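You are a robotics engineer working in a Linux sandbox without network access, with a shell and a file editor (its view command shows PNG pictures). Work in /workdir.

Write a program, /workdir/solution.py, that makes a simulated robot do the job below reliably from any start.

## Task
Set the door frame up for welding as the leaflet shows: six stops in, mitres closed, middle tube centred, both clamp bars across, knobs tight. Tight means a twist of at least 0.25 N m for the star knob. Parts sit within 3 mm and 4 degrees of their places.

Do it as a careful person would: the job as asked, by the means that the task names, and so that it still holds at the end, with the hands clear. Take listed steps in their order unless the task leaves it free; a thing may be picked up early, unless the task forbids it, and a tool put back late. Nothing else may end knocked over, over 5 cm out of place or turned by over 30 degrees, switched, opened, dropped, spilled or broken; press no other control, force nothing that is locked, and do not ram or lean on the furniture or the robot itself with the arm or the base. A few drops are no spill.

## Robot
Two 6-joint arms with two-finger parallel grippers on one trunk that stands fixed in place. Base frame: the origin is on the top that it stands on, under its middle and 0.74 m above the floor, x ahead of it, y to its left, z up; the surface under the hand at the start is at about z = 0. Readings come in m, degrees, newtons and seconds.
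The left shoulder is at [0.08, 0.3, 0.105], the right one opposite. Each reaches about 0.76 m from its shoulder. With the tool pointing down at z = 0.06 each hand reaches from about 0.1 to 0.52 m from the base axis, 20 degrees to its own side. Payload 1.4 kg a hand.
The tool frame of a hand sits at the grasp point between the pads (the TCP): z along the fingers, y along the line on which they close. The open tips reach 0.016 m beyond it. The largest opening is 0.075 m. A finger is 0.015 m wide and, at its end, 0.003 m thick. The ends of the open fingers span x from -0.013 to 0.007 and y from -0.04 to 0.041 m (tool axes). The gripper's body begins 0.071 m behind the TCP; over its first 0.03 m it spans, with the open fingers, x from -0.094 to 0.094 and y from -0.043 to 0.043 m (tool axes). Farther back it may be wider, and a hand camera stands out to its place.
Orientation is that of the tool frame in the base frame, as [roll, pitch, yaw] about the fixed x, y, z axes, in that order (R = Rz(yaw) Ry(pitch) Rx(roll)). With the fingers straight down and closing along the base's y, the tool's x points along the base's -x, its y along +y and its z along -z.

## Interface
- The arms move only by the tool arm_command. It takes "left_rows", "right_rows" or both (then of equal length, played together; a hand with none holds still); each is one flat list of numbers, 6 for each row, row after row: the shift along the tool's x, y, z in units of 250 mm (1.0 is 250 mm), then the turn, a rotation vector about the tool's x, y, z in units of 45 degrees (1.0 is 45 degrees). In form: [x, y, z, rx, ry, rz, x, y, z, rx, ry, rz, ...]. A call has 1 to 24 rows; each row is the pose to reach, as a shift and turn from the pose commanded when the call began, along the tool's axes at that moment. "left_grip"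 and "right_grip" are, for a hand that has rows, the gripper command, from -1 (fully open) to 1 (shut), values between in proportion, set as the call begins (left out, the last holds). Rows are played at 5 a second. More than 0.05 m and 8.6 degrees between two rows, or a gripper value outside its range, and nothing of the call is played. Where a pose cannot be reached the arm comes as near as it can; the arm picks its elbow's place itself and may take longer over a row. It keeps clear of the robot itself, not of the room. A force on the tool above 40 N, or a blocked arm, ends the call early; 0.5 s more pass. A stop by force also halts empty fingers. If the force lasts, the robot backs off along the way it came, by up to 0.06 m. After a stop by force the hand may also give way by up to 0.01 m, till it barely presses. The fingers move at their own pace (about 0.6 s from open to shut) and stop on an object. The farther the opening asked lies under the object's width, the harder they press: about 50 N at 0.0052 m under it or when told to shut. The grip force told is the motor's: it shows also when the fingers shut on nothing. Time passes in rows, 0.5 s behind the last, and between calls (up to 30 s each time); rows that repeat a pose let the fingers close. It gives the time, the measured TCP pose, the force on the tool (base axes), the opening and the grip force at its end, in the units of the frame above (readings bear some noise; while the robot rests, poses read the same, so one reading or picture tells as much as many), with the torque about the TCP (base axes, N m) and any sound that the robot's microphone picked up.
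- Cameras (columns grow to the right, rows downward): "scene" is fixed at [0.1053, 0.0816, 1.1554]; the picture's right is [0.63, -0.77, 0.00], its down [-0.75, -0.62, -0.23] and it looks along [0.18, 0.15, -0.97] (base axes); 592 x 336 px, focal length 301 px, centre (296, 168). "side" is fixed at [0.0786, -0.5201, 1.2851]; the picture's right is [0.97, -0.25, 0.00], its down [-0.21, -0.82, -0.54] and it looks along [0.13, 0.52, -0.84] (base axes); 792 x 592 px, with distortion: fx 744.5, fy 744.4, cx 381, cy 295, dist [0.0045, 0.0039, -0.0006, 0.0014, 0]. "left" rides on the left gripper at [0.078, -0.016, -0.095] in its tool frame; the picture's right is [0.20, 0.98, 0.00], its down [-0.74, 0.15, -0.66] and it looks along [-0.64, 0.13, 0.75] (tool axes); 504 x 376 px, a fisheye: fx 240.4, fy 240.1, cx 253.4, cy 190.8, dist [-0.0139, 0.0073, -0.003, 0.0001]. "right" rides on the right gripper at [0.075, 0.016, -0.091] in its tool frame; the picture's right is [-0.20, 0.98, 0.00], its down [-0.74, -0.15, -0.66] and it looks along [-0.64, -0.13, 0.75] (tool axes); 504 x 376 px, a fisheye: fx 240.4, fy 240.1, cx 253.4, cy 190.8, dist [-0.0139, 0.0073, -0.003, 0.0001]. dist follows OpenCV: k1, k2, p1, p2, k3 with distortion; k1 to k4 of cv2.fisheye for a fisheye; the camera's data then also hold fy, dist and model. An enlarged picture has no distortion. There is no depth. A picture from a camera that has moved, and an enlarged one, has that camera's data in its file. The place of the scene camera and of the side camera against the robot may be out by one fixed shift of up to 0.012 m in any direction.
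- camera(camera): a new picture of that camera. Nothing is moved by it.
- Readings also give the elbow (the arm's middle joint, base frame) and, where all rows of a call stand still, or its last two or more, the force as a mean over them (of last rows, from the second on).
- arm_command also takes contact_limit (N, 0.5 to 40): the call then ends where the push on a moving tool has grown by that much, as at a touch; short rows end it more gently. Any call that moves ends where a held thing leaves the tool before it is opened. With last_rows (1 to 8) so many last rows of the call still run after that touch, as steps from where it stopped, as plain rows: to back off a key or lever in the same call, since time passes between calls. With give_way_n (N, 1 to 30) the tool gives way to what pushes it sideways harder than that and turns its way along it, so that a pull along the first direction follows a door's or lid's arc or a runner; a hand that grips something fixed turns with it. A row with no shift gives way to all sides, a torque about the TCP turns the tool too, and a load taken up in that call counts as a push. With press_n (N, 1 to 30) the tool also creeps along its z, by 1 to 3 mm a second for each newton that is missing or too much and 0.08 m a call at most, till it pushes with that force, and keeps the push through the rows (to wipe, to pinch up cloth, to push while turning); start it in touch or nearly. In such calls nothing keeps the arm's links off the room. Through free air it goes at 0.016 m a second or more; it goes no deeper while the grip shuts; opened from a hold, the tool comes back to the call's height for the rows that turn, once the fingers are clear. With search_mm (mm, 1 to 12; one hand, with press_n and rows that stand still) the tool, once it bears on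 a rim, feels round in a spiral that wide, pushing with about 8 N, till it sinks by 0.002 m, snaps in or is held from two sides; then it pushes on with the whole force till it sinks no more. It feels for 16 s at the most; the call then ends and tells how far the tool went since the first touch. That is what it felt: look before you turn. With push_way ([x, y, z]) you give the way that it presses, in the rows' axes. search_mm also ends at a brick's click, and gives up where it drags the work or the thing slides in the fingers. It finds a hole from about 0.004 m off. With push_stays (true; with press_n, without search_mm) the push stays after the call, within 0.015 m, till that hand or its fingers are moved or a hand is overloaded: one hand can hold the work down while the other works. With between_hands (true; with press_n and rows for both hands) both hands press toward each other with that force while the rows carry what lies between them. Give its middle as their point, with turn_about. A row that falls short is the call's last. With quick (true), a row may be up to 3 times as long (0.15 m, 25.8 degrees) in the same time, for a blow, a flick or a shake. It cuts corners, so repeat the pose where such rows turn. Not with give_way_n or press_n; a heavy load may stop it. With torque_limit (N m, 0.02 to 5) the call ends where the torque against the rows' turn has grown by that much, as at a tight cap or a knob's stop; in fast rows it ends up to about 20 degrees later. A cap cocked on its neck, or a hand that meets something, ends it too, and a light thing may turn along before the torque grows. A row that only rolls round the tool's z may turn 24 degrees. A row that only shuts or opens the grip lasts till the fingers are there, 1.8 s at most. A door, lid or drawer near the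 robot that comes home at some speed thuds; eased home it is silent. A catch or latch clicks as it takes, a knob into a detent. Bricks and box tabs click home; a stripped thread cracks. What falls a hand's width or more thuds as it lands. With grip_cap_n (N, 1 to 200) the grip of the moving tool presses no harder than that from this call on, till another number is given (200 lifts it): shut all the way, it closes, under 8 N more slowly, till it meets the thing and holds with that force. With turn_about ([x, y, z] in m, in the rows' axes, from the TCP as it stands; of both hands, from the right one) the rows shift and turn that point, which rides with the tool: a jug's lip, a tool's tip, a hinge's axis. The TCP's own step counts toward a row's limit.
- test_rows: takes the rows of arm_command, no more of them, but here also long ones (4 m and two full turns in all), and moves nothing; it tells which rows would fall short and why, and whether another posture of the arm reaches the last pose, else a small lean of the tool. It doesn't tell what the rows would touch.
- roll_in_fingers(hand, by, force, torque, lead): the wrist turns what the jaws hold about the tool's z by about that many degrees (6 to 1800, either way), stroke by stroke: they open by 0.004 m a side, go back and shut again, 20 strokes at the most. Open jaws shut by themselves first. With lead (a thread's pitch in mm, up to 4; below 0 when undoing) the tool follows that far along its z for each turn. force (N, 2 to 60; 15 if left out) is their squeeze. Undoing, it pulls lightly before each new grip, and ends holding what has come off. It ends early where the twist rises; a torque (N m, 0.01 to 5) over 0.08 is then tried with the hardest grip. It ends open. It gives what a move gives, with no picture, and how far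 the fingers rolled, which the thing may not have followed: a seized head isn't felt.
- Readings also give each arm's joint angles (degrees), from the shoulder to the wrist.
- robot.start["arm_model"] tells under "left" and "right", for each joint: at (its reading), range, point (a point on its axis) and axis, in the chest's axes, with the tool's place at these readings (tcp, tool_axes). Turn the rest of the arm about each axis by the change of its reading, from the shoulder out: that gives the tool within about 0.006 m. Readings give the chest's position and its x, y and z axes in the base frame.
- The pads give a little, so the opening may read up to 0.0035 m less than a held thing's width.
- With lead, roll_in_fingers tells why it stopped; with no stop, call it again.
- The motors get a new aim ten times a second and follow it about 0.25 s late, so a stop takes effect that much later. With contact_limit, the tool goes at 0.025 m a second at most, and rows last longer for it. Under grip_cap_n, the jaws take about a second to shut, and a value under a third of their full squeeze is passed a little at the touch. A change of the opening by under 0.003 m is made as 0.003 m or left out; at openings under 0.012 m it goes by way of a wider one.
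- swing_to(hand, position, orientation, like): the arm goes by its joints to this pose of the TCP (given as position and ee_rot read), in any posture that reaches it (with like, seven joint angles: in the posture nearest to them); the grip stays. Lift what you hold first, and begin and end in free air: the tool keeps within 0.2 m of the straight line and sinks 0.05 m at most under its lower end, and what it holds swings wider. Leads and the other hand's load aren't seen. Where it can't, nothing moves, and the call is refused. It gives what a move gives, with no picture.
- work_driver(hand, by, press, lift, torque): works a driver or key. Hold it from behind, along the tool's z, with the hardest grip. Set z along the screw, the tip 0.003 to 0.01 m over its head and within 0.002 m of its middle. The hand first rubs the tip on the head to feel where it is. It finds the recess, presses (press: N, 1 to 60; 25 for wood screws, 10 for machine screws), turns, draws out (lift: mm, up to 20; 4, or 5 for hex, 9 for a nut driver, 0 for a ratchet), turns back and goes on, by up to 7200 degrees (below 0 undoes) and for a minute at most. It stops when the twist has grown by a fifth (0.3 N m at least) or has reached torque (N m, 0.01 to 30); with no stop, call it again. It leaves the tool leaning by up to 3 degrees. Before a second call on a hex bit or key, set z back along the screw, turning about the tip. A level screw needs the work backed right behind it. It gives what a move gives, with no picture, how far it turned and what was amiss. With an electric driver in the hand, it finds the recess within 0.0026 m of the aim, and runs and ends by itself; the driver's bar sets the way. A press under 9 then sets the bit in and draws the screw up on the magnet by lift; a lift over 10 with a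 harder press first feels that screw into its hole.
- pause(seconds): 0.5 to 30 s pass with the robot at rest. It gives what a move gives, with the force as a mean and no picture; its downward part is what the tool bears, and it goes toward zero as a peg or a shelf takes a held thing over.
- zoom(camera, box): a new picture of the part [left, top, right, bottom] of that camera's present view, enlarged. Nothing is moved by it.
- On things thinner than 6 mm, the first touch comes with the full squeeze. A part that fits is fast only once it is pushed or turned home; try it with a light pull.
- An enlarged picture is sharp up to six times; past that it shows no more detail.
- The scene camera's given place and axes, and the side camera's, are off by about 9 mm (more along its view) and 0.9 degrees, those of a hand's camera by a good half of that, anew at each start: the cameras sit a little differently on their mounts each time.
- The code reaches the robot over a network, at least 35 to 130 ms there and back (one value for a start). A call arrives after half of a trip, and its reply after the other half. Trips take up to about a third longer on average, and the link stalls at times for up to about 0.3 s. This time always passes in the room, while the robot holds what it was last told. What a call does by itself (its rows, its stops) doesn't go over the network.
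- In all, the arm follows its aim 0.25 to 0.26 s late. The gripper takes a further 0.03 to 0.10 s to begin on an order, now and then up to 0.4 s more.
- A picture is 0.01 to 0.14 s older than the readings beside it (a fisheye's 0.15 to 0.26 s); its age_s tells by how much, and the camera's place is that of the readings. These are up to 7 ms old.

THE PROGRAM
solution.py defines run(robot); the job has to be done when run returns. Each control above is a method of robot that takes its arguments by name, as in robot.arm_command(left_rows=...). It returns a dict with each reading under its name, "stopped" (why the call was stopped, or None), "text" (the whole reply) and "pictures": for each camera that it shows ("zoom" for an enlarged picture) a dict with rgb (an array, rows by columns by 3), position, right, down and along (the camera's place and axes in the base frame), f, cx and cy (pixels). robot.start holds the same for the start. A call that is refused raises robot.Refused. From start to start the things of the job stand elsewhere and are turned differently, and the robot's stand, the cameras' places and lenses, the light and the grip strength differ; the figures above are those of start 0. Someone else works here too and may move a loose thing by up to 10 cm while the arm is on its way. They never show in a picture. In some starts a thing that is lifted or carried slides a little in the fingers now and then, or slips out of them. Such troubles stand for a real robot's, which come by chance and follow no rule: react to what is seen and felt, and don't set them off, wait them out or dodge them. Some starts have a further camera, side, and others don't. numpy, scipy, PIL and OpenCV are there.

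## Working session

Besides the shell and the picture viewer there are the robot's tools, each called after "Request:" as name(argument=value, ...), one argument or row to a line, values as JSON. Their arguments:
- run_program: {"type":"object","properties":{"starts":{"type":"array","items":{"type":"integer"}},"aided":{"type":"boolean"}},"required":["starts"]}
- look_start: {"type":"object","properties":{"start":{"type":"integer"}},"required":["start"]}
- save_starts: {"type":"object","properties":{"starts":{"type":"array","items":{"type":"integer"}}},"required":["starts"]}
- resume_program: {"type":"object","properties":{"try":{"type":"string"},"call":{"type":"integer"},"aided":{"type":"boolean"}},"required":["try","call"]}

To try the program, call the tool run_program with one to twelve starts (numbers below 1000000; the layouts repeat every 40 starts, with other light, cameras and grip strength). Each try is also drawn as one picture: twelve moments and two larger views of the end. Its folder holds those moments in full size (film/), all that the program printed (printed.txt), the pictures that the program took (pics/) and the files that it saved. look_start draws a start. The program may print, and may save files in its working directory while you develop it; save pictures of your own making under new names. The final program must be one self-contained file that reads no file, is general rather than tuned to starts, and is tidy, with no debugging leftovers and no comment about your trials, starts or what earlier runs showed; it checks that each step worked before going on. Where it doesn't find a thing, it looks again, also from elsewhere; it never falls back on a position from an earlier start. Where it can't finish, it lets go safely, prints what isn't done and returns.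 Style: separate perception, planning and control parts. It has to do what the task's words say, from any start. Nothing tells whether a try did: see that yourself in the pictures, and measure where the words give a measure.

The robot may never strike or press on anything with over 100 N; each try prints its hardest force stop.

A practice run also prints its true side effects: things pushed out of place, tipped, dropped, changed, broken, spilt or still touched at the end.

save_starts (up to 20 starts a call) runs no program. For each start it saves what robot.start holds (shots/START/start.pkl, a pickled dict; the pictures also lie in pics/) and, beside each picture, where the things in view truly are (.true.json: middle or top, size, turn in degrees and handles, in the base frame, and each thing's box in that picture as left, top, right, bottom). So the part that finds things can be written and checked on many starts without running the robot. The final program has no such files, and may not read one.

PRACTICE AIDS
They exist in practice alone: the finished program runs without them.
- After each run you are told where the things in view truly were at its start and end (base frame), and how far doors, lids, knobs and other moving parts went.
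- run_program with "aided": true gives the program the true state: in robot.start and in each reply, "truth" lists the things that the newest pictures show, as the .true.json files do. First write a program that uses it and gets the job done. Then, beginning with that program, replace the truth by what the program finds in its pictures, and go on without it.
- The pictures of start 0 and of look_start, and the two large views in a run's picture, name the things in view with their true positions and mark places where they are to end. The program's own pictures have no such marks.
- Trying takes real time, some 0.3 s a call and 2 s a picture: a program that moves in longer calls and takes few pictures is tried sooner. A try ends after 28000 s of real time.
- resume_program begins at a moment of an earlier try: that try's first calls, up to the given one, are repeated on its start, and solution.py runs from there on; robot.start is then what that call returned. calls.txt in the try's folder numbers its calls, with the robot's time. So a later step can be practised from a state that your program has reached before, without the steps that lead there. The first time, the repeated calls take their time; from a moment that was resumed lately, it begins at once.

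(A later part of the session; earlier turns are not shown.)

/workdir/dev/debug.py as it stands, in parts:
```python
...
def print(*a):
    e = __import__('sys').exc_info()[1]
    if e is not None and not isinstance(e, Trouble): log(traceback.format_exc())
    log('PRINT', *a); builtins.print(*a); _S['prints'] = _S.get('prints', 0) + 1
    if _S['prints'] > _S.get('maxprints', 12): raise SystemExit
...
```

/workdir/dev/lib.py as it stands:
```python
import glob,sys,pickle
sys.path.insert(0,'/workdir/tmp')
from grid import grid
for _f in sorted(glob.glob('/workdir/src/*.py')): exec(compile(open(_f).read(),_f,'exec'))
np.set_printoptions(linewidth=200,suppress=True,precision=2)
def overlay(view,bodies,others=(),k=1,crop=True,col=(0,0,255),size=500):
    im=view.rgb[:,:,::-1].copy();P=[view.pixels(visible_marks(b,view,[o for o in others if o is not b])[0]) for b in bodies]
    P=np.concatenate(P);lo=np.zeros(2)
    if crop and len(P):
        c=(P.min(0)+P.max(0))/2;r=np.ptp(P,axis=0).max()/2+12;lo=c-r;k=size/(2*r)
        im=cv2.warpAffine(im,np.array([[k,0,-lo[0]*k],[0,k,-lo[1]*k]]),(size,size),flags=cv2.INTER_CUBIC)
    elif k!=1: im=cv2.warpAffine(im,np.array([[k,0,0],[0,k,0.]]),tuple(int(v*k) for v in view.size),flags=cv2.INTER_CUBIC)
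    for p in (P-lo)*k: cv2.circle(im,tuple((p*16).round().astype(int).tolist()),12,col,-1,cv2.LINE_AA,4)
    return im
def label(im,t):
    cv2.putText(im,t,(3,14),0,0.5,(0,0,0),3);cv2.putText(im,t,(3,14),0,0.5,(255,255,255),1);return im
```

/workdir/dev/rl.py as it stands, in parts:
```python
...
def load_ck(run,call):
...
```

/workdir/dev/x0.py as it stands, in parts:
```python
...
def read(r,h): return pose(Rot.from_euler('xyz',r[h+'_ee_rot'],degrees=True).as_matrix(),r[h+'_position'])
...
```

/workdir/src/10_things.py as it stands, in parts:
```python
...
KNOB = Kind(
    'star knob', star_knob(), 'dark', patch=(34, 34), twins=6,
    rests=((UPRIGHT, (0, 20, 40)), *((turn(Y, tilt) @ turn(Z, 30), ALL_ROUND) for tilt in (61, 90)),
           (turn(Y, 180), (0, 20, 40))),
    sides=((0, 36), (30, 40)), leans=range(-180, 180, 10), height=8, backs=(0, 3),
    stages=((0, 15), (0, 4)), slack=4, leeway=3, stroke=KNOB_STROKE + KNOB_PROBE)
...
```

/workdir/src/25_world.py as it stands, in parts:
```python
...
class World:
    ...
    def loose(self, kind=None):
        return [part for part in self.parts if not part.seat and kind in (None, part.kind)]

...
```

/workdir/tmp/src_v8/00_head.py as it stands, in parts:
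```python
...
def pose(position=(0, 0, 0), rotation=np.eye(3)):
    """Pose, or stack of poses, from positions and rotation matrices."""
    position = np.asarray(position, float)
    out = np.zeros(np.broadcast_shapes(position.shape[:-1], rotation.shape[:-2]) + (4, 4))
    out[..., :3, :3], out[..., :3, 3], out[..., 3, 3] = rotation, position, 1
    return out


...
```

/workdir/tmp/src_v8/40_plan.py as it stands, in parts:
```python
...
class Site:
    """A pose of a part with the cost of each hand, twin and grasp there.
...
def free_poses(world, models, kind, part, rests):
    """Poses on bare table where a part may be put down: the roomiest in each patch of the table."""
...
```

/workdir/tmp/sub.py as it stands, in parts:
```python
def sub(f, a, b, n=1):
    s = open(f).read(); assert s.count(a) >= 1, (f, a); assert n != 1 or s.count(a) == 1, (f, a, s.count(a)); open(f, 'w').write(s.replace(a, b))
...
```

```bash
cd /workdir && cat dev/rl.py | head -60; ls dev tmp/*.py | head -150; ls runs/047_start120/ck_1[3-7]*
```

```text
exec(open('/workdir/dev/tplan.py').read().split('if __name__')[0])
import json,time,os
def pic(run,f):
    d=json.load(open(f'/workdir/runs/{run}/pics/{f}.json'));d['rgb']=cv2.imread(f'/workdir/runs/{run}/pics/{f}.png')[:,:,::-1].copy();return d
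def names(run): return sorted((os.path.basename(f)[:-5] for f in glob.glob(f'/workdir/runs/{run}/pics/*.json') if 'true' not in f),key=lambda n:int(n.split('_')[0]))
def first_overview(run):
    N=names(run);i=[k for k,n in enumerate(N) if n.endswith('scene') and not n.startswith('000')][0]
    return View(stitch(pic(run,N[i]),[pic(run,n) for n in N[i+1:i+10]],3))
_KINDS={k.name:k for k,_ in STEPS}
def load_ck(run,call):
    st=pickle.load(open(f'/workdir/runs/{run}/ck_{call}.pkl','rb'));w=World(st['furn']['plate']);w.table=st['table']
    for n,shape in (('rack',RACK),('leaflet',LEAFLET),('wall',WALL)):
        if st['furn'][n] is not None: setattr(w,n,Body(shape,st['furn'][n]))
    for name,d in st['parts']: w.parts.append(Part(_KINDS[name],d['pose'])); vars(w.parts[-1]).update(d)
    vars(w).update(st['more']); w.settings.update({(_KINDS[k], n): v for (k, n), v in st['settings'].items()})
    ms={}
    for h,(a,m,load) in st['arms'].items(): ms[h]=ArmModel(h,None,functools.partial(oracle,ms,h)); vars(ms[h]).update(m)
    return w,ms,st
def overview_before(run,call,camera):
    N=names(run);C=[l.split() for l in open(f'/workdir/runs/{run}/calls.txt')];C=[c for c in C if c and c[0].isdigit() and c[3] in('camera','zoom')]
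    N=[n for n in N if not n.startswith('000')];M={int(c[0]):n for c,n in zip(C,N)}
    k=max(c for c,n in M.items() if n.endswith('scene') and c<=call)
    return View(stitch(pic(run,M[k]),[pic(run,M[k+i]) for i in range(1,10)],3),camera),M
tmp/b1.py
tmp/b2.py
tmp/bars.py
tmp/d34.py
tmp/d86.py
tmp/e1.py
tmp/e2.py
tmp/e3.py
tmp/e4.py
tmp/e5.py
tmp/e6.py
tmp/e7.py
tmp/ed.py
tmp/fit.py
tmp/grid.py
tmp/k.py
tmp/k2.py
tmp/k3.py
tmp/leaf.py
tmp/leaf2.py
tmp/lib4.py
tmp/mont.py
tmp/nf.py
tmp/o.py
tmp/o1.py
tmp/o2.py
tmp/o3.py
tmp/plain.py
tmp/plates.py
tmp/press.py
tmp/press2.py
tmp/resume.py
tmp/s1.py
tmp/s2.py
tmp/s3.py
tmp/s4.py
tmp/s5.py
tmp/s6.py
tmp/shares.py
tmp/sk.py
tmp/snap.py
tmp/sub.py
tmp/t.py
tmp/t2.py
tmp/t28.py
tmp/t35.py
tmp/t35b.py
tmp/t37.py
tmp/t39.py
tmp/t4.py
tmp/t_roll.py
tmp/t_roll2.py
tmp/th.py
tmp/tiles.py
tmp/tnp.py
tmp/tplan4.py
tmp/tr.py
tmp/ts.py
tmp/ts2.py
tmp/tw.py
tmp/v1.py
tmp/v2.py
tmp/v3.py
tmp/v4.py
tmp/v47.py
tmp/v47b.py
tmp/v5.py
tmp/v6.py
tmp/v7.py
tmp/x_press.py

dev:
bias.py
cam0.py
debug.py
dims.py
drop.py
e1.py
e2.py
e3.py
e4.py
e5.py
e6.py
e7.py
e8.py
fin.py
first.py
k1.py
kin.py
kin2.py
kin3.py
kin4.py
kin5.py
kin6.py
lib.py
mc.py
mc2.py
n1.py
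n1a.py
n1b.py
n1c.py
n2.py
n2a.py
old_control.py
pl.py
reg.py
rl.py
tdims.py
tfit.py
tplan.py
tsurvey.py
x0.py
x1.py
x2.py
zst.py
runs/047_start120/ck_1327.pkl
runs/047_start120/ck_1364.pkl
runs/047_start120/ck_1388.pkl
runs/047_start120/ck_1421.pkl
runs/047_start120/ck_1445.pkl
runs/047_start120/ck_1484.pkl
runs/047_start120/ck_1508.pkl
runs/047_start120/ck_1541.pkl
runs/047_start120/ck_1565.pkl
runs/047_start120/ck_1608.pkl
runs/047_start120/ck_1632.pkl
runs/047_start120/ck_1665.pkl
runs/047_start120/ck_167.pkl
runs/047_start120/ck_1689.pkl
runs/047_start120/ck_1725.pkl
```

```bash
cd /workdir && cat src/50_control.py src/20_kin.py
```

```text
# ======================================================================================
# Control
# ======================================================================================

class Stopped(Trouble):
    """The robot ended a move early."""


def fewest_joints(J, error, scatter):
    """Joint changes that take most of an error away, using no joint whose scatter costs more than it gains."""
    best = (np.inf, None)
    for used in itertools.product((False, True), repeat=6):
        part = J * used
        change = np.linalg.solve(part.T @ part + 0.5 * np.eye(6), part.T @ error)
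        effort = 0.4 * ((part * scatter) ** 2).sum() + 0.1 * sum(used) + 0.5 * change @ change
        cost = ((error - part @ change) ** 2).sum() + effort
        if any(used) and cost < best[0]:
            best = (cost, change)
    return best[1]


class Arm:
    """Drives one arm by its joints and makes up for their friction and backlash.

    A joint trails its command by a lag that depends on the way it last moved, and the link
    trails the motor by the backlash. Joint angles in and out of this class are the links'.
    """
    LAG = np.array([[-0.42, -1.25, -1.40, -1.35, -1.0, -0.75], [0.42, 1.15, 0.90, 1.30, 1.0, 0.75]])
    BACKLASH = np.array([0.135, 0.07, 0.04, 0.07, 0.15, 0.065])
    BREAKAWAY = np.array([0.25, 0.35, 0.30, 0.35, 0.30, 0.25])      # what a pulse needs beyond the lag
    SCATTER = np.array([0.10, 0.20, 0.27, 0.20, 0.10, 0.10])        # how far a pulse misses its aim
    REST = 0.75                                                     # share of the lag kept at rest
    ROW_SHIFT, ROW_TURN = 0.042, np.radians(7.8)

    def __init__(self, robot, hand):
        self.robot, self.hand = robot, hand
        self.read, self.play = np.zeros(6), np.zeros(6)     # the motors' angles, and the links' against them
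        self._take(robot.start)
        self.eye = View(robot.start['pictures'][hand])
        self.model = ArmModel(hand, inverse(self.read_pose) @ self.eye.given, self.permits)
        self.lag, self.breakaway = self.LAG.copy(), np.tile(self.BREAKAWAY, (2, 1))
        self.way, self.command, self.first_posture = np.ones(6), self.read, self.read
        self.load = None            # the part in the fingers
        self.held = None            # its pose in the tool frame

    # ---- state

    def _take(self, reply):
        rotation = Rotation.from_euler('xyz', reply[self.hand + '_ee_rot'], degrees=True).as_matrix()
        self.read_pose = pose(reply[self.hand + '_position'], rotation)
        read = joint_angles(self.hand, self.read_pose)
        if not np.isfinite(read).all():
            read = np.delete(np.array(reply[self.hand + '_joint angles'], float), 2)
        self.read, self.play = read, np.clip(self.play - 0.7 * (read - self.read), -self.BACKLASH, self.BACKLASH)
        self.width, self.twist = reply[self.hand + '_width'], abs(reply[self.hand + '_ft_torque'][2])

    @property
    def q(self):
        return self.read + self.play

    @property
    def tool(self):
        return self.model.tool(self.q)

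    @property
    def load_pose(self):
        return self.tool @ self.held

    @property
    def holding(self):
        return self.load is not None and self.width > 0.006

    @property
    def parked(self):
        return abs(self.q - PARKED).max() < 4

    @property
    def fingers(self):
        return Body(finger_shape(round(self.width / MM)), self.tool)

    @staticmethod
    def _friction(q):
        """How the friction scales with the posture: the shoulder's grows with the reach."""
        scale = np.ones(6)
        scale[1] = 0.5 + 0.66 * np.sin(np.radians(q[1])) + 0.35 * np.sin(np.radians(q[1] + q[2] - ELBOW_BEND))
        return np.maximum(scale, 0.5)

    def _command_for(self, q, share=1.0):
        lag = np.where(self.way > 0, self.lag[1], self.lag[0]) * self._friction(q)
        return q + self.BACKLASH * self.way + share * lag

    # ---- calls

    def anchor(self):
        """Commands the arm to where it is, so that it is known from where the relative rows count."""
        q = self.command = np.clip(self.read, JOINT_MIN + 1, JOINT_MAX - 1)
        T = tool_pose(self.hand, q)
        with contextlib.suppress(self.robot.Refused):
            self._take(self.robot.swing_to(
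                hand=self.hand, position=T[:3, 3].tolist(), like=np.insert(q, 2, 0).tolist(),
                orientation=Rotation.from_matrix(T[:3, :3]).as_euler('xyz', degrees=True).tolist()))

    def _rows(self, commands):
        steps = as_step(inverse(tool_pose(self.hand, self.command)) @ tool_pose(self.hand, commands))
        for before, rotation in zip(steps[:, 3:], steps[1:, 3:]):
            if norm(rotation - before) > np.pi:     # keeps the turns counting on past half a circle
                rotation -= 2 * np.pi * unit(rotation)
        return {self.hand + '_rows': (steps / np.repeat([0.25, np.pi / 4], 3)).ravel().tolist()}

    def _send(self, commands, **options):
        """Plays joint commands as rows, split where a row or a call would be too long."""
        joints = [self.command]
        for q in np.clip(commands, JOINT_MIN + 0.3, JOINT_MAX - 0.3):
            for count in itertools.count(1):
                between = np.linspace(joints[-1], q, count + 1)
                T = tool_pose(self.hand, between)
                steps = as_step(inverse(T[:-1]) @ T[1:])
                if norm(steps[:, :3]).max() < self.ROW_SHIFT and norm(steps[:, 3:]).max() < self.ROW_TURN:
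                    break
            joints += list(between[1:])
        joints = np.array(joints[1:])
        for batch in np.array_split(joints, -(-len(joints) // 18)):
            try:
                reply = self.robot.arm_command(**self._rows(batch), **options)
            except self.robot.Refused as refusal:
                raise Trouble('a move was refused') from refusal
            self._take(reply)
            self.command = batch[-1]
            if reply['stopped'] or 'out of reach' in reply['text']:
                self.anchor()
            if reply['stopped']:
                raise Stopped(reply['stopped'])
            if 'would meet' in reply['text']:
                raise Trouble('the robot is in its own way')

    def permits(self, path):
        """Asks the robot, without moving, whether it would let the arm go through some postures."""
        legs = np.diff(np.r_[[self.q], path], axis=0)
        lengths = abs(legs).max(1) + 1e-6
        counts = 1 + (lengths / lengths.sum() * (24 - len(legs))).astype(int)
        commands = np.concatenate([np.linspace(end - leg, end, count + 1)[1:] + np.clip(4 * leg, *1.3 * self.LAG)
                                   for end, leg, count in zip(path, legs, counts)])
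        try:
            reply = self.robot.test_rows(**self._rows(np.clip(commands, JOINT_MIN + 1, JOINT_MAX - 1)))
        except self.robot.Refused:
            return True
        return 'would meet' not in reply['text']

    # ---- moves

    def follow(self, path, free=True, **options):
        """Moves through joint angles; in free air the joints' lags are learnt from the outcome."""
        last, command, commands, travel = self.q, self.command, [], np.zeros(6)
        for q in path:
            moving, before = abs(q - last) > 0.08, self.way
            self.way = np.where(moving, np.sign(q - last), self.way)
            if (self.way != before).any() or not commands:
                commands.append(np.where(moving & ((self.way != before) | (not commands)),
                                         self._command_for(last, self.REST), command))
            command = np.where(moving, self._command_for(q), command)
            commands.append(command)
            travel = travel * (self.way == before) + moving * abs(q - last)
            last = np.where(moving, q, last)
        self._send(commands + [command], **options)
        self.play = np.where(travel > 0.6, -self.BACKLASH * self.way, self.play)
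        if free:
            seen = (self.command - self.read) / self._friction(self.read)
            for joint in np.flatnonzero(travel > 0.8):
                side = int(self.way[joint] > 0)
                usual = self.LAG[side, joint]
                self.lag[side, joint] += 0.3 * (np.clip(seen[joint], usual - 0.8, usual + 0.8) - self.lag[side, joint])

    def move_to(self, tool, step=0.012, **options):
        self.follow(straight(self.model, self.tool, tool, step), **options)

    def rise(self):
        """Goes straight up to the hover, as far as the arm reaches."""
        path = self.model.solve(raised(self.tool, np.linspace(0, HOVER, 5)[1:]))
        self.follow(path[np.isfinite(path).all(1)])

    def angle_about(self, axis, tool):
        """How far the tool has gone clockwise from a pose about the z of another."""
        return -heading((inverse(axis) @ self.tool @ inverse(tool) @ axis)[:3, 0])

    def circle(self, axis, tool, angle, step=4, **options):
        """Goes round the z of one pose until the tool stands clockwise by an angle from another."""
        now = self.angle_about(axis, tool)
        angles = np.linspace(now, angle, int(abs(angle - now) / step) + 2)[1:]
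        path = self.model.solve(axis @ turn(Z, -angles) @ inverse(axis) @ tool)
        if not np.isfinite(path).all():
            raise Trouble('a place is out of reach')
        self.follow(path, **options)

    def nudge(self, change):
        """Moves joints by fractions of a degree: a short pulse breaks each loose, friction stops it."""
        before, moving = self.q, change != 0
        self.way = np.where(moving, np.sign(change), self.way)
        side, joints = (self.way > 0).astype(int), np.arange(6)
        rest = np.where(moving, self._command_for(before, self.REST), self.command)
        pulse = self._command_for(before + 1.2 * change) + self.way * self.breakaway[side, joints]
        after = self._command_for(before + change, self.REST)
        self._send([rest, np.where(moving, pulse, rest), np.where(moving, after, rest)])
        short = (change - (self.q - before)) * self.way
        self.breakaway[side, joints] += moving * np.clip(0.6 * short, -0.15, 0.15)
        self.breakaway = np.clip(self.breakaway, -0.3, 0.9)

    def settle(self, target, point=None, shift=0.5 * MM, height=MM, lean=0.6, spin=0.4, rounds=20, sight=None):
        """Brings the tool to a pose, judged at a point that rides with it. Tells whether it got there.

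        The function sight, if given, corrects the arm's model before the pose counts as reached.
        """
        point = target[:3, 3] if point is None else point
        scale, confirmed = np.array([shift, shift, height, lean, lean, spin]), sight is None
        for _ in range(rounds):
            wanted = target @ inverse(self.tool)
            here = apply(inverse(wanted), point[None])[0]
            error = np.r_[point - here, np.degrees(as_step(wanted)[3:])] / scale
            if max(norm(error[:2]), abs(error[2]), norm(error[3:5]), abs(error[5])) > 1:
                J = self.model.jacobian(self.q, here) / scale[:, None]
                self.nudge(np.clip(fewest_joints(J, error, self.SCATTER), -2, 2))
                confirmed = sight is None
            elif confirmed:
                return True
            else:
                sight()
                confirmed = True
        return False

    def carry_to(self, at, step=0.012, **options):
        self.move_to(at @ inverse(self.held), step, **options)

    def settle_load(self, at, **precision):
        return self.settle(at @ inverse(self.held), at[:3, 3], **precision)

    def set_opening(self, opening, rows=4, **options):
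        self._send([self.command] * rows, **{self.hand + '_grip': 1 - 2 * min(opening / FULL_OPENING, 1)}, **options)

    def grip(self, part, hold):
        """Shuts the fingers on a part, which they centre and turn to lie along them."""
        self.set_opening(0)
        self.load = part
        off = as_step(inverse(self.tool) @ part.pose @ hold.grasp)
        self.held = small_move(off * [1, 0, 1, 0, 1, 0]) @ inverse(hold.grasp)
        if abs(self.width + 1.5 * MM - hold.width) > 6 * MM:
            self.release(hold.opening, part.pose)
            raise Trouble(f'the fingers missed a {part.kind.name}')

    def release(self, opening, at):
        self.load.pose, self.load = at, None
        self.set_opening(opening)

    # ---- pictures

    def look(self, points=None, margin=0):
        """A picture from the hand: the whole, or enlarged round some points."""
        camera = self.eye.camera = self.tool @ self.model.mount
        if points is None:
            picture = self.robot.camera(camera=self.hand)['pictures'][self.hand]
        else:
            pixels, border = self.eye.pixels(points), margin / self.eye.pixel_size(points).mean()
            low = np.clip(pixels.min(0) - border, 0, self.eye.size - 20)
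            high = np.clip(pixels.max(0) + border, low + 20, self.eye.size)
            picture = self.robot.zoom(camera=self.hand, box=[*map(float, low), *map(float, high)])['pictures']['zoom']
        return View(picture, camera)


class FixedCamera:
    """Takes enlarged pictures with a camera that overlooks the table."""

    def __init__(self, robot, name):
        self.robot, self.name, self.eye = robot, name, View(robot.start['pictures'][name])

    def _zoom(self, corner, size):
        return self.robot.zoom(camera=self.name, box=np.r_[corner, corner + size].tolist())['pictures']['zoom']

    def overview(self, tiles=3):
        """A sharp picture of all that it sees."""
        whole, size = self.robot.camera(camera=self.name)['pictures'][self.name], self.eye.size / tiles
        pictures = [self._zoom(corner * size, size) for corner in lattice(range(tiles), range(tiles))]
        return View(stitch(whole, pictures, tiles), self.eye.camera)

    def close_ups(self, points):
        """The sharpest pictures that it gives of some points, in tiles."""
        pixels, size = self.eye.pixels(points), self.eye.size / 6
        counts = np.minimum(np.ceil(np.ptp(pixels, axis=0) / size), 6).astype(int)
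        first = np.clip((pixels.min(0) + pixels.max(0) - counts * size) / 2, 0, self.eye.size - counts * size)
        corners = first + lattice(*map(range, counts)) * size
        return [View(self._zoom(corner, size), self.eye.camera) for corner in corners]


# ======================================================================================
# Model of the robot
# ======================================================================================

HANDS = {'left': -1, 'right': 1}            # the arms are mirror images
SHOULDER_OUT, SHOULDER_UP = 0.02, 0.105
UPPER_ARM, FOREARM, WRIST = 0.26403, 0.25224, 0.074
ELBOW_BEND = 13.762
WRIST_TO_TCP = np.array([0.044, 0, 0.1663])
JOINT_MIN = np.array([-148, -88, 2, -88, 2, -118.0])
JOINT_MAX = np.array([173, 118, 175, 88, 178, 118.0])
TUCKED = np.array([0, 10, 78, 80, 90, 0.0])
PARKED = np.array([-143, 32, 50, 85, 90, 0.0])
SEARCH_POSTURES = np.array([[azimuth, shoulder, 92 - shoulder, 86, 90, 0.0]
                            for shoulder, way in ((-25, 1), (10, -1), (32, 1))
                            for azimuth in range(-90, 121, 30)[::way]])
FULL_OPENING = 0.075
# In millimetres: a height along the tool's z, the finger's back edge in x and its thickness there.
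FINGER_PROFILE = ((-66, -98, 30), (-55, -98, 27), (-42, -66, 21), (-13, -33, 8), (16, -7, 3))
FINGER_FRONT = 7


def arm_foot(hand):
    return np.array([0.06, -0.3 * HANDS[hand], 0])


def arm_points(hand, q):
    """Shoulder, elbow, wrist and wrist roll joint for joint angles q."""
    azimuth = np.radians(HANDS[hand] * q[..., 0])
    out = np.stack([np.cos(azimuth), np.sin(azimuth), 0 * azimuth], -1)
    points = [arm_foot(hand) + SHOULDER_OUT * out + SHOULDER_UP * Z]
    pitches = np.radians(np.cumsum(q[..., 1:4], -1) - [0, ELBOW_BEND, 0])
    for i, length in enumerate((UPPER_ARM, FOREARM, WRIST)):
        pitch = pitches[..., i, None]
        points.append(points[-1] + length * (np.sin(pitch) * out + np.cos(pitch) * Z))
    return points


def tool_pose(hand, q):
    side = HANDS[hand]
    axes = (turn(Z, side * q[..., 0]) @ turn(Y, q[..., 1:4].sum(-1))
            @ turn(X, side * (q[..., 4] - 90)) @ turn(Z, side * q[..., 5]))
    return pose(arm_points(hand, q)[-1]) @ axes @ pose(WRIST_TO_TCP)


def joint_angles(hand, T):
    """Joint angles with the elbow up for tool poses T; not a number where out of reach."""
    side = HANDS[hand]
    wrist = T[..., :3, 3] - T[..., :3, :3] @ WRIST_TO_TCP - arm_foot(hand) - SHOULDER_UP * Z
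    azimuth = heading(wrist)
    M = turn(Z, -azimuth) @ T
    pitch = np.arctan2(M[..., 0, 2], M[..., 2, 2]) % (2 * np.pi)
    out = norm(wrist[..., :2]) - SHOULDER_OUT - WRIST * np.sin(pitch)
    up = wrist[..., 2] - WRIST * np.cos(pitch)
    cosine = (out ** 2 + up ** 2 - UPPER_ARM ** 2 - FOREARM ** 2) / (2 * UPPER_ARM * FOREARM)
    bend = np.arccos(np.where(abs(cosine) < 1, cosine, np.nan))
    shoulder = np.degrees(np.arctan2(out, up) - np.arctan2(FOREARM * np.sin(bend), UPPER_ARM + FOREARM * cosine))
    elbow = np.degrees(bend) + ELBOW_BEND
    sideways = np.degrees(np.arcsin(np.clip(M[..., 1, 2], -1, 1)))
    roll = np.degrees(np.arctan2(M[..., 1, 0], M[..., 1, 1]))
    return np.stack([side * azimuth, shoulder, elbow, np.degrees(pitch) - shoulder - elbow,
                     90 - side * sideways, side * roll], -1)


def joint_room(q, bend=14):
    """Degrees left to the nearest joint limit or to the elbow's least bend; negative if out of reach."""
    low = np.maximum(JOINT_MIN, [-180, -30, ELBOW_BEND + bend, -180, 0, -180])
    return np.nan_to_num(np.minimum(q - low, JOINT_MAX - q).min(-1), nan=-99)


@functools.lru_cache(maxsize=64)
def finger_shape(opening):
    """The fingers at an opening in whole millimetres, in the tool frame."""
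    half = opening / 2
    finger = loft(*((oblong(back, FINGER_FRONT, half, half + thickness), z) for z, back, thickness in FINGER_PROFILE))
    return Shape(*(one[i:i + 2] for one in (finger, finger * [1, -1, 1]) for i in range(len(finger) - 1)))


@functools.lru_cache(maxsize=64)
def hand_shape(hand, opening):
    """The fingers, the gripper's body and the camera."""
    rail, side = opening / 2 + 30, 16 * HANDS[hand]
    return Shape(*finger_shape(opening).lofts, block(-98, 7, -rail, rail, -71, -65), block(-95, 5, -47, 47, -92, -71),
                 lathe((31, -200), (31, -92), at=(-44, 0), count=12), block(0, 72, -12, 12, -128, -104),
                 block(68, 104, side - 18, side + 18, -127, -91))


def trunk_shape(hand, q):
    lofts = [block(-36, 36, -100, 100, 0, 6), lathe((45, 0), (50, 150), count=12)]
    if q is not None:
        joints = np.array(arm_points(hand, np.array(q))) - arm_foot(hand)
        ball = lathe((35, -45), (52, 0), (35, 45), count=8)
        lofts += [np.concatenate([one + ball, other + ball]) for one, other in zip(joints, joints[1:])]
    return Shape(*lofts)


class ArmModel:
    """Where an arm and its camera truly are at given joint readings."""

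    def __init__(self, hand, mount, permits):
        self.hand = hand
        self.permits = permits          # tells whether the robot lets the arm go through some postures
        self.zero = np.zeros(6)         # true minus read joint angles
        self.foot = np.eye(4)           # how far the arm as a whole is out
        self.mount = mount              # the camera in the tool frame
        self.fix = np.eye(4)            # a correction from sight that holds for nearby postures

    def tool(self, q):
        return self.fix @ self.foot @ tool_pose(self.hand, q + self.zero)

    def solve(self, tool):
        return joint_angles(self.hand, inverse(self.fix @ self.foot) @ tool) - self.zero

    def links(self, q):
        """Points along the middle of the arm from the elbow on."""
        _, elbow, wrist, roll = arm_points(self.hand, q + self.zero)
        line = np.concatenate([np.linspace(elbow, wrist, 7, axis=-2), np.linspace(wrist, roll, 3, axis=-2)], -2)
        return apply(self.foot, line)

    def jacobian(self, q, point):
        """Shift (m) and turn (degrees) of a point that rides with the tool, per degree of each joint."""
        moved = self.tool(q + 0.01 * np.eye(6)) @ inverse(self.tool(q))
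        shift = apply(moved, point[None])[:, 0] - point
        return np.concatenate([shift, np.degrees(as_step(moved)[:, 3:])], 1).T / 0.01

    def trunk(self, q=None):
        """The arm's base, and with joint angles its links, as a body."""
        return Body(trunk_shape(self.hand, None if q is None else tuple(q)), self.foot @ pose(arm_foot(self.hand)))


def trunks(models, away=None):
    """The parked arms as bodies; of an arm that is away, only the base."""
    return [model.trunk(None if hand == away else PARKED) for hand, model in models.items()]


POLE = Body(Shape(lathe((55, 0), (55, 45), count=12), lathe((40, 45), (40, 105), at=(-5, 0), count=12),
                  loft((ring(28, 12) - [10, 0], 105), (ring(28, 12) - [150, 0], 550))), np.eye(4))
```

```bash
cd /workdir && cat dev/tplan.py | head -60; cat > tmp/k120.py <<'E'
exec(open('/workdir/dev/rl.py').read())
np.set_printoptions(linewidth=200,suppress=True,precision=1)
w,ms,st=load_ck('047_start120',1327)
w.failures.clear()
k=w.loose()[0];print(k.kind.name,k.position,k.pose[:3,2])
def show(site,label):
    c=site.costs
    for s in range(2):
        g=np.flatnonzero(np.isfinite(c[s].min(0)))
        if len(g): print(label,s,[(int(i//72),int((i//36)%2),int(-180+10*(i%36))) for i in g][:40])
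show(Site(w,ms,KNOB,k.pose,part=k),'start')
for ri,(rest,_) in enumerate(KNOB.rests):
    P=free_poses(w,ms,KNOB,k,[rest]); ok=set()
    for at in P:
        c=Site(w,ms,KNOB,at).costs
        ok|={(int(i//72),int((i//36)%2),int(-180+10*(i%36))) for i in np.flatnonzero(np.isfinite(c.min((0,1))))}
    print(ri,len(P),rest[2,3]*1e3,sorted(ok))
E
python3 tmp/k120.py
```

```text
exec(open('/workdir/dev/lib.py').read())
import time,json
NAMES={'round stop':STOP,'long frame tube':LONG_TUBE,'short frame tube':SHORT_TUBE,'middle tube':MIDDLE_TUBE,'clamp bar':BAR,'star knob':KNOB}
def truth_pose(t):
    k=NAMES[t['name']];yaw=t['yaw']+{LONG_TUBE:180,SHORT_TUBE:180,BAR:90}.get(k,0)
    return pose(t['centre'])@turn(Z,yaw)@turn(Y,t['tilt'] if t['tilt']>45 else 0)
def oracle(ms,h,path):
    q=np.array(path);q=np.concatenate([np.linspace(a,b,4)[1:] for a,b in zip(q,q[1:])]+[q[:1]]);m=ms[h];skin=hand_shape(h,40).skin[::3]
    def c(bodies): return min(clearance(apply(m.tool(q),skin),bodies,.03).min(),clearance(m.links(q),bodies,.08).min()-LINK_RADIUS)
    return c(trunks(ms,h))>.016 and c([POLE])>.003
def layout(n):
    T={}
    for f in glob.glob(f'/workdir/shots/{n}/pics/*.true.json'):
        for t in json.load(open(f))['things']: T[t['name'],tuple(t['centre'])]=t
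    S=pickle.load(open(f'/workdir/shots/{n}/start.pkl','rb'))
    PX,P=json.load(open('/workdir/tmp/plates.json'))[str(n)]
    w=World(pose([PX,P,PLATE_TOP]));w.rack=Body(RACK,pose([PX-.0555,P-.2895,RACK_TOP]))
    w.table=oblong(PX-.4,PX+.45,P-.65,P+.65);w.wall=Body(Shape(block(800,820,-1000,1000,0,120)),pose([PX-.35,0,0]))
    for t in T.values():
        if t['name'] in NAMES: w.parts.append(Part(NAMES[t['name']],truth_pose(t)))
        elif 'leaflet' in t['name']: w.leaflet=Body(LEAFLET,pose([*t['centre'][:2],0])@turn(Z,t['yaw']+90)@pose([-.0965,0,0]))
    ms={}
    for h in HANDS:
        M=inverse(pose(S[h+'_position'],Rotation.from_euler('xyz',S[h+'_ee_rot'],degrees=True).as_matrix()))@View(S['pictures'][h]).given
        ms[h]=ArmModel(h,M,functools.partial(oracle,ms,h))
    return w,ms
def simulate(w,ms,verbose=False):
    out=[];Q={h:PARKED.copy() for h in HANDS};worst=0
    for _ in range(45):
        t0=time.time();m=plan_next(w,ms);worst=max(worst,time.time()-t0)
        if isinstance(m,Kind):
            out.append('MISSING '+m.name); w.sought.add(m)
            if not w.loose(m): break
            continue
        if not m:
            if w.loose(): out.append('FAIL %s'%[(p.kind.name,p.position.round(3).tolist(),int(heading(p.pose[:3,0] if p.pose[2,2]>.5 else p.pose[:3,2]))) for p in w.loose()][:2])
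            break
        if isinstance(m,Rake):
            M=ms[m.hand];d=(m.end-m.start)[:3,3];m.part.pose=pose(d-.01*unit(d))@m.part.pose
            out.append('RAKE%s%d/%d'%(m.hand[0].upper(),angle_between(m.start[:3,2],-Z),norm(d)*1e3))
            try: plan_path(Surroundings(w,ms,m.hand),PARKED,M.solve(raised(m.start,HOVER)),hand_shape(m.hand,0).skin[::4])
            except Trouble: out.append('NOPATH0')
            continue
        a,b=m;h=a.hand;M=ms[h];p=a.site.part;kind=p.kind;stage=0
        try:
            q=M.solve(raised(a.tool,HOVER));pts=hand_shape(h,round(a.opening/MM)).skin[::4]
            plan_path(Surroundings(w,ms,h),PARKED,q,pts);q2=M.solve(raised(b.tool,HOVER));stage=1
            plan_path(Surroundings(w,ms,h,p),q,q2,np.r_[pts,apply(inverse(a.grasp),kind.shape.skin[::2])]);stage=2
            plan_path(Surroundings(w,ms,h,p),q2,PARKED,pts)
        except Trouble as e:
            out.append('NOPATH%d'%stage)
            if verbose: yield stage,a,b
        p.pose=b.at;p.seat=b.site.seat
        if p.seat and kind is KNOB: w.tight.add(p.seat)
        out.append('%s%s%d/%d%s%s'%(kind.name[0] if kind not in(SHORT_TUBE,KNOB) else 'hk'[kind is KNOB],h[0].upper(),angle_between(a.tool[:3,2],-Z),angle_between(b.tool[:3,2],-Z),'' if p.seat else '*','!'*(int(a.opening-a.width<.008)+int(b.opening-b.width<.008))))
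    yield out,worst
if __name__=='__main__':
    for n in map(int,sys.argv[1:]):
        w,ms=layout(n);t0=time.time();out,worst=next(simulate(w,ms))
        print(n,'y%.2f'%w.plate.position[1],len(w.parts),'t%.0f/%.1f'%(time.time()-t0,worst),' '.join(out),flush=True)
star knob [ 0.4 -0.   0. ] [ 0. -0. -1.]
start 0 [(0, 1, -180), (1, 1, -180)]
start 1 [(0, 1, -180), (1, 1, -180)]
0 48 14.5 [(0, 0, -50), (0, 0, -40), (0, 0, -30), (0, 0, -20), (0, 0, -10), (0, 0, 0), (0, 0, 10), (0, 0, 20), (0, 0, 30), (0, 0, 40), (0, 1, -50), (0, 1, -40), (0, 1, -30), (0, 1, -20), (0, 1, -10), (0, 1, 0), (0, 1, 10), (0, 1, 20), (0, 1, 30), (0, 1, 40), (1, 0, -50), (1, 0, -40), (1, 0, -30), (1, 0, -20), (1, 0, -10), (1, 0, 0), (1, 0, 10), (1, 0, 20), (1, 0, 30), (1, 0, 40), (1, 1, -50), (1, 1, -40), (1, 1, -30), (1, 1, -20), (1, 1, -10), (1, 1, 0), (1, 1, 10), (1, 1, 20), (1, 1, 30), (1, 1, 40)]
1 288 14.912975640696231 [(0, 1, -80), (0, 1, -70), (0, 1, -60), (0, 1, -50), (0, 1, -40), (0, 1, 40), (0, 1, 50), (0, 1, 60), (0, 1, 70), (0, 1, 80), (1, 0, -110), (1, 0, -100), (1, 0, -90), (1, 0, -80), (1, 0, -70), (1, 0, -60), (1, 0, -50), (1, 0, -40), (1, 0, -30), (1, 0, 20), (1, 0, 30), (1, 0, 40), (1, 0, 50), (1, 0, 60), (1, 0, 70), (1, 0, 80), (1, 0, 90), (1, 0, 100), (1, 1, -110), (1, 1, -100), (1, 1, -90), (1, 1, -80), (1, 1, -70), (1, 1, -60), (1, 1, -50), (1, 1, -40), (1, 1, -30), (1, 1, -20), (1, 1, 20), (1, 1, 30), (1, 1, 40), (1, 1, 50), (1, 1, 60), (1, 1, 70), (1, 1, 80), (1, 1, 90), (1, 1, 100)]
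2 288 17.88227494006492 [(0, 1, -90), (0, 1, 90), (1, 0, -130), (1, 0, -120), (1, 0, -110), (1, 0, -100), (1, 0, -90), (1, 0, -80), (1, 0, -70), (1, 0, -60), (1, 0, 50), (1, 0, 60), (1, 0, 70), (1, 0, 80), (1, 0, 90), (1, 0, 100), (1, 0, 110), (1, 0, 120), (1, 1, -130), (1, 1, -120), (1, 1, -110), (1, 1, -100), (1, 1, -90), (1, 1, -80), (1, 1, -70), (1, 1, -60), (1, 1, -50), (1, 1, 50), (1, 1, 60), (1, 1, 70), (1, 1, 80), (1, 1, 90), (1, 1, 100), (1, 1, 110), (1, 1, 120), (1, 1, 130)]
3 288 14.500000000000002 [(0, 1, -180), (1, 1, -180)]
```

```bash
cd /workdir && cp -r src tmp/src_v9 && cat tmp/sub.py && python3 - <<'E'
exec(open('tmp/sub.py').read())
E
grep -n "rolled\|rolls" src/*.py
```

```text
def sub(f, a, b, n=1):
    s = open(f).read(); assert s.count(a) >= 1, (f, a); assert n != 1 or s.count(a) == 1, (f, a, s.count(a)); open(f, 'w').write(s.replace(a, b))
def between(f, a, b, new):
    s = open(f).read(); i = s.index(a); j = s.index(b, i); open(f, 'w').write(s[:i] + new + s[j:])
src/10_things.py:91:        self.rolls = self.long and len(rests) > 1       # it can lie on a wrong one of its long faces
src/10_things.py:99:        if self.rolls:
src/25_world.py:25:    def rolled(self):
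src/25_world.py:27:        return self.kind.rolls and abs(self.pose[2, 1]) > 0.7
src/34_survey.py:106:    """Like fit_body, but a part that rolls and does not fit well is also tried on its other faces."""
src/34_survey.py:109:    for roll in range(90, 360 // len(part.kind.twins), 90) if part.kind.rolls and needed < 0.9 else ():
src/34_survey.py:233:            if share < 0.42:    # it may have rolled a little, or be known only from a hand's camera
src/40_plan.py:289:    """A move that sets a rolled part on an edge, from which it tips onto a right face, or else to a handier place."""
src/40_plan.py:290:    rolled = 90 * np.sign(part.pose[2, 1])
src/40_plan.py:291:    brinks = [raised(resting(part.shape, turn(X, rolled + tilt)), BRINK_ROOM) for tilt in (-58, 58)]
src/40_plan.py:399:            yield from (plan_rolling(world, models, part) for part in world.loose(due) if part.rolled)
```

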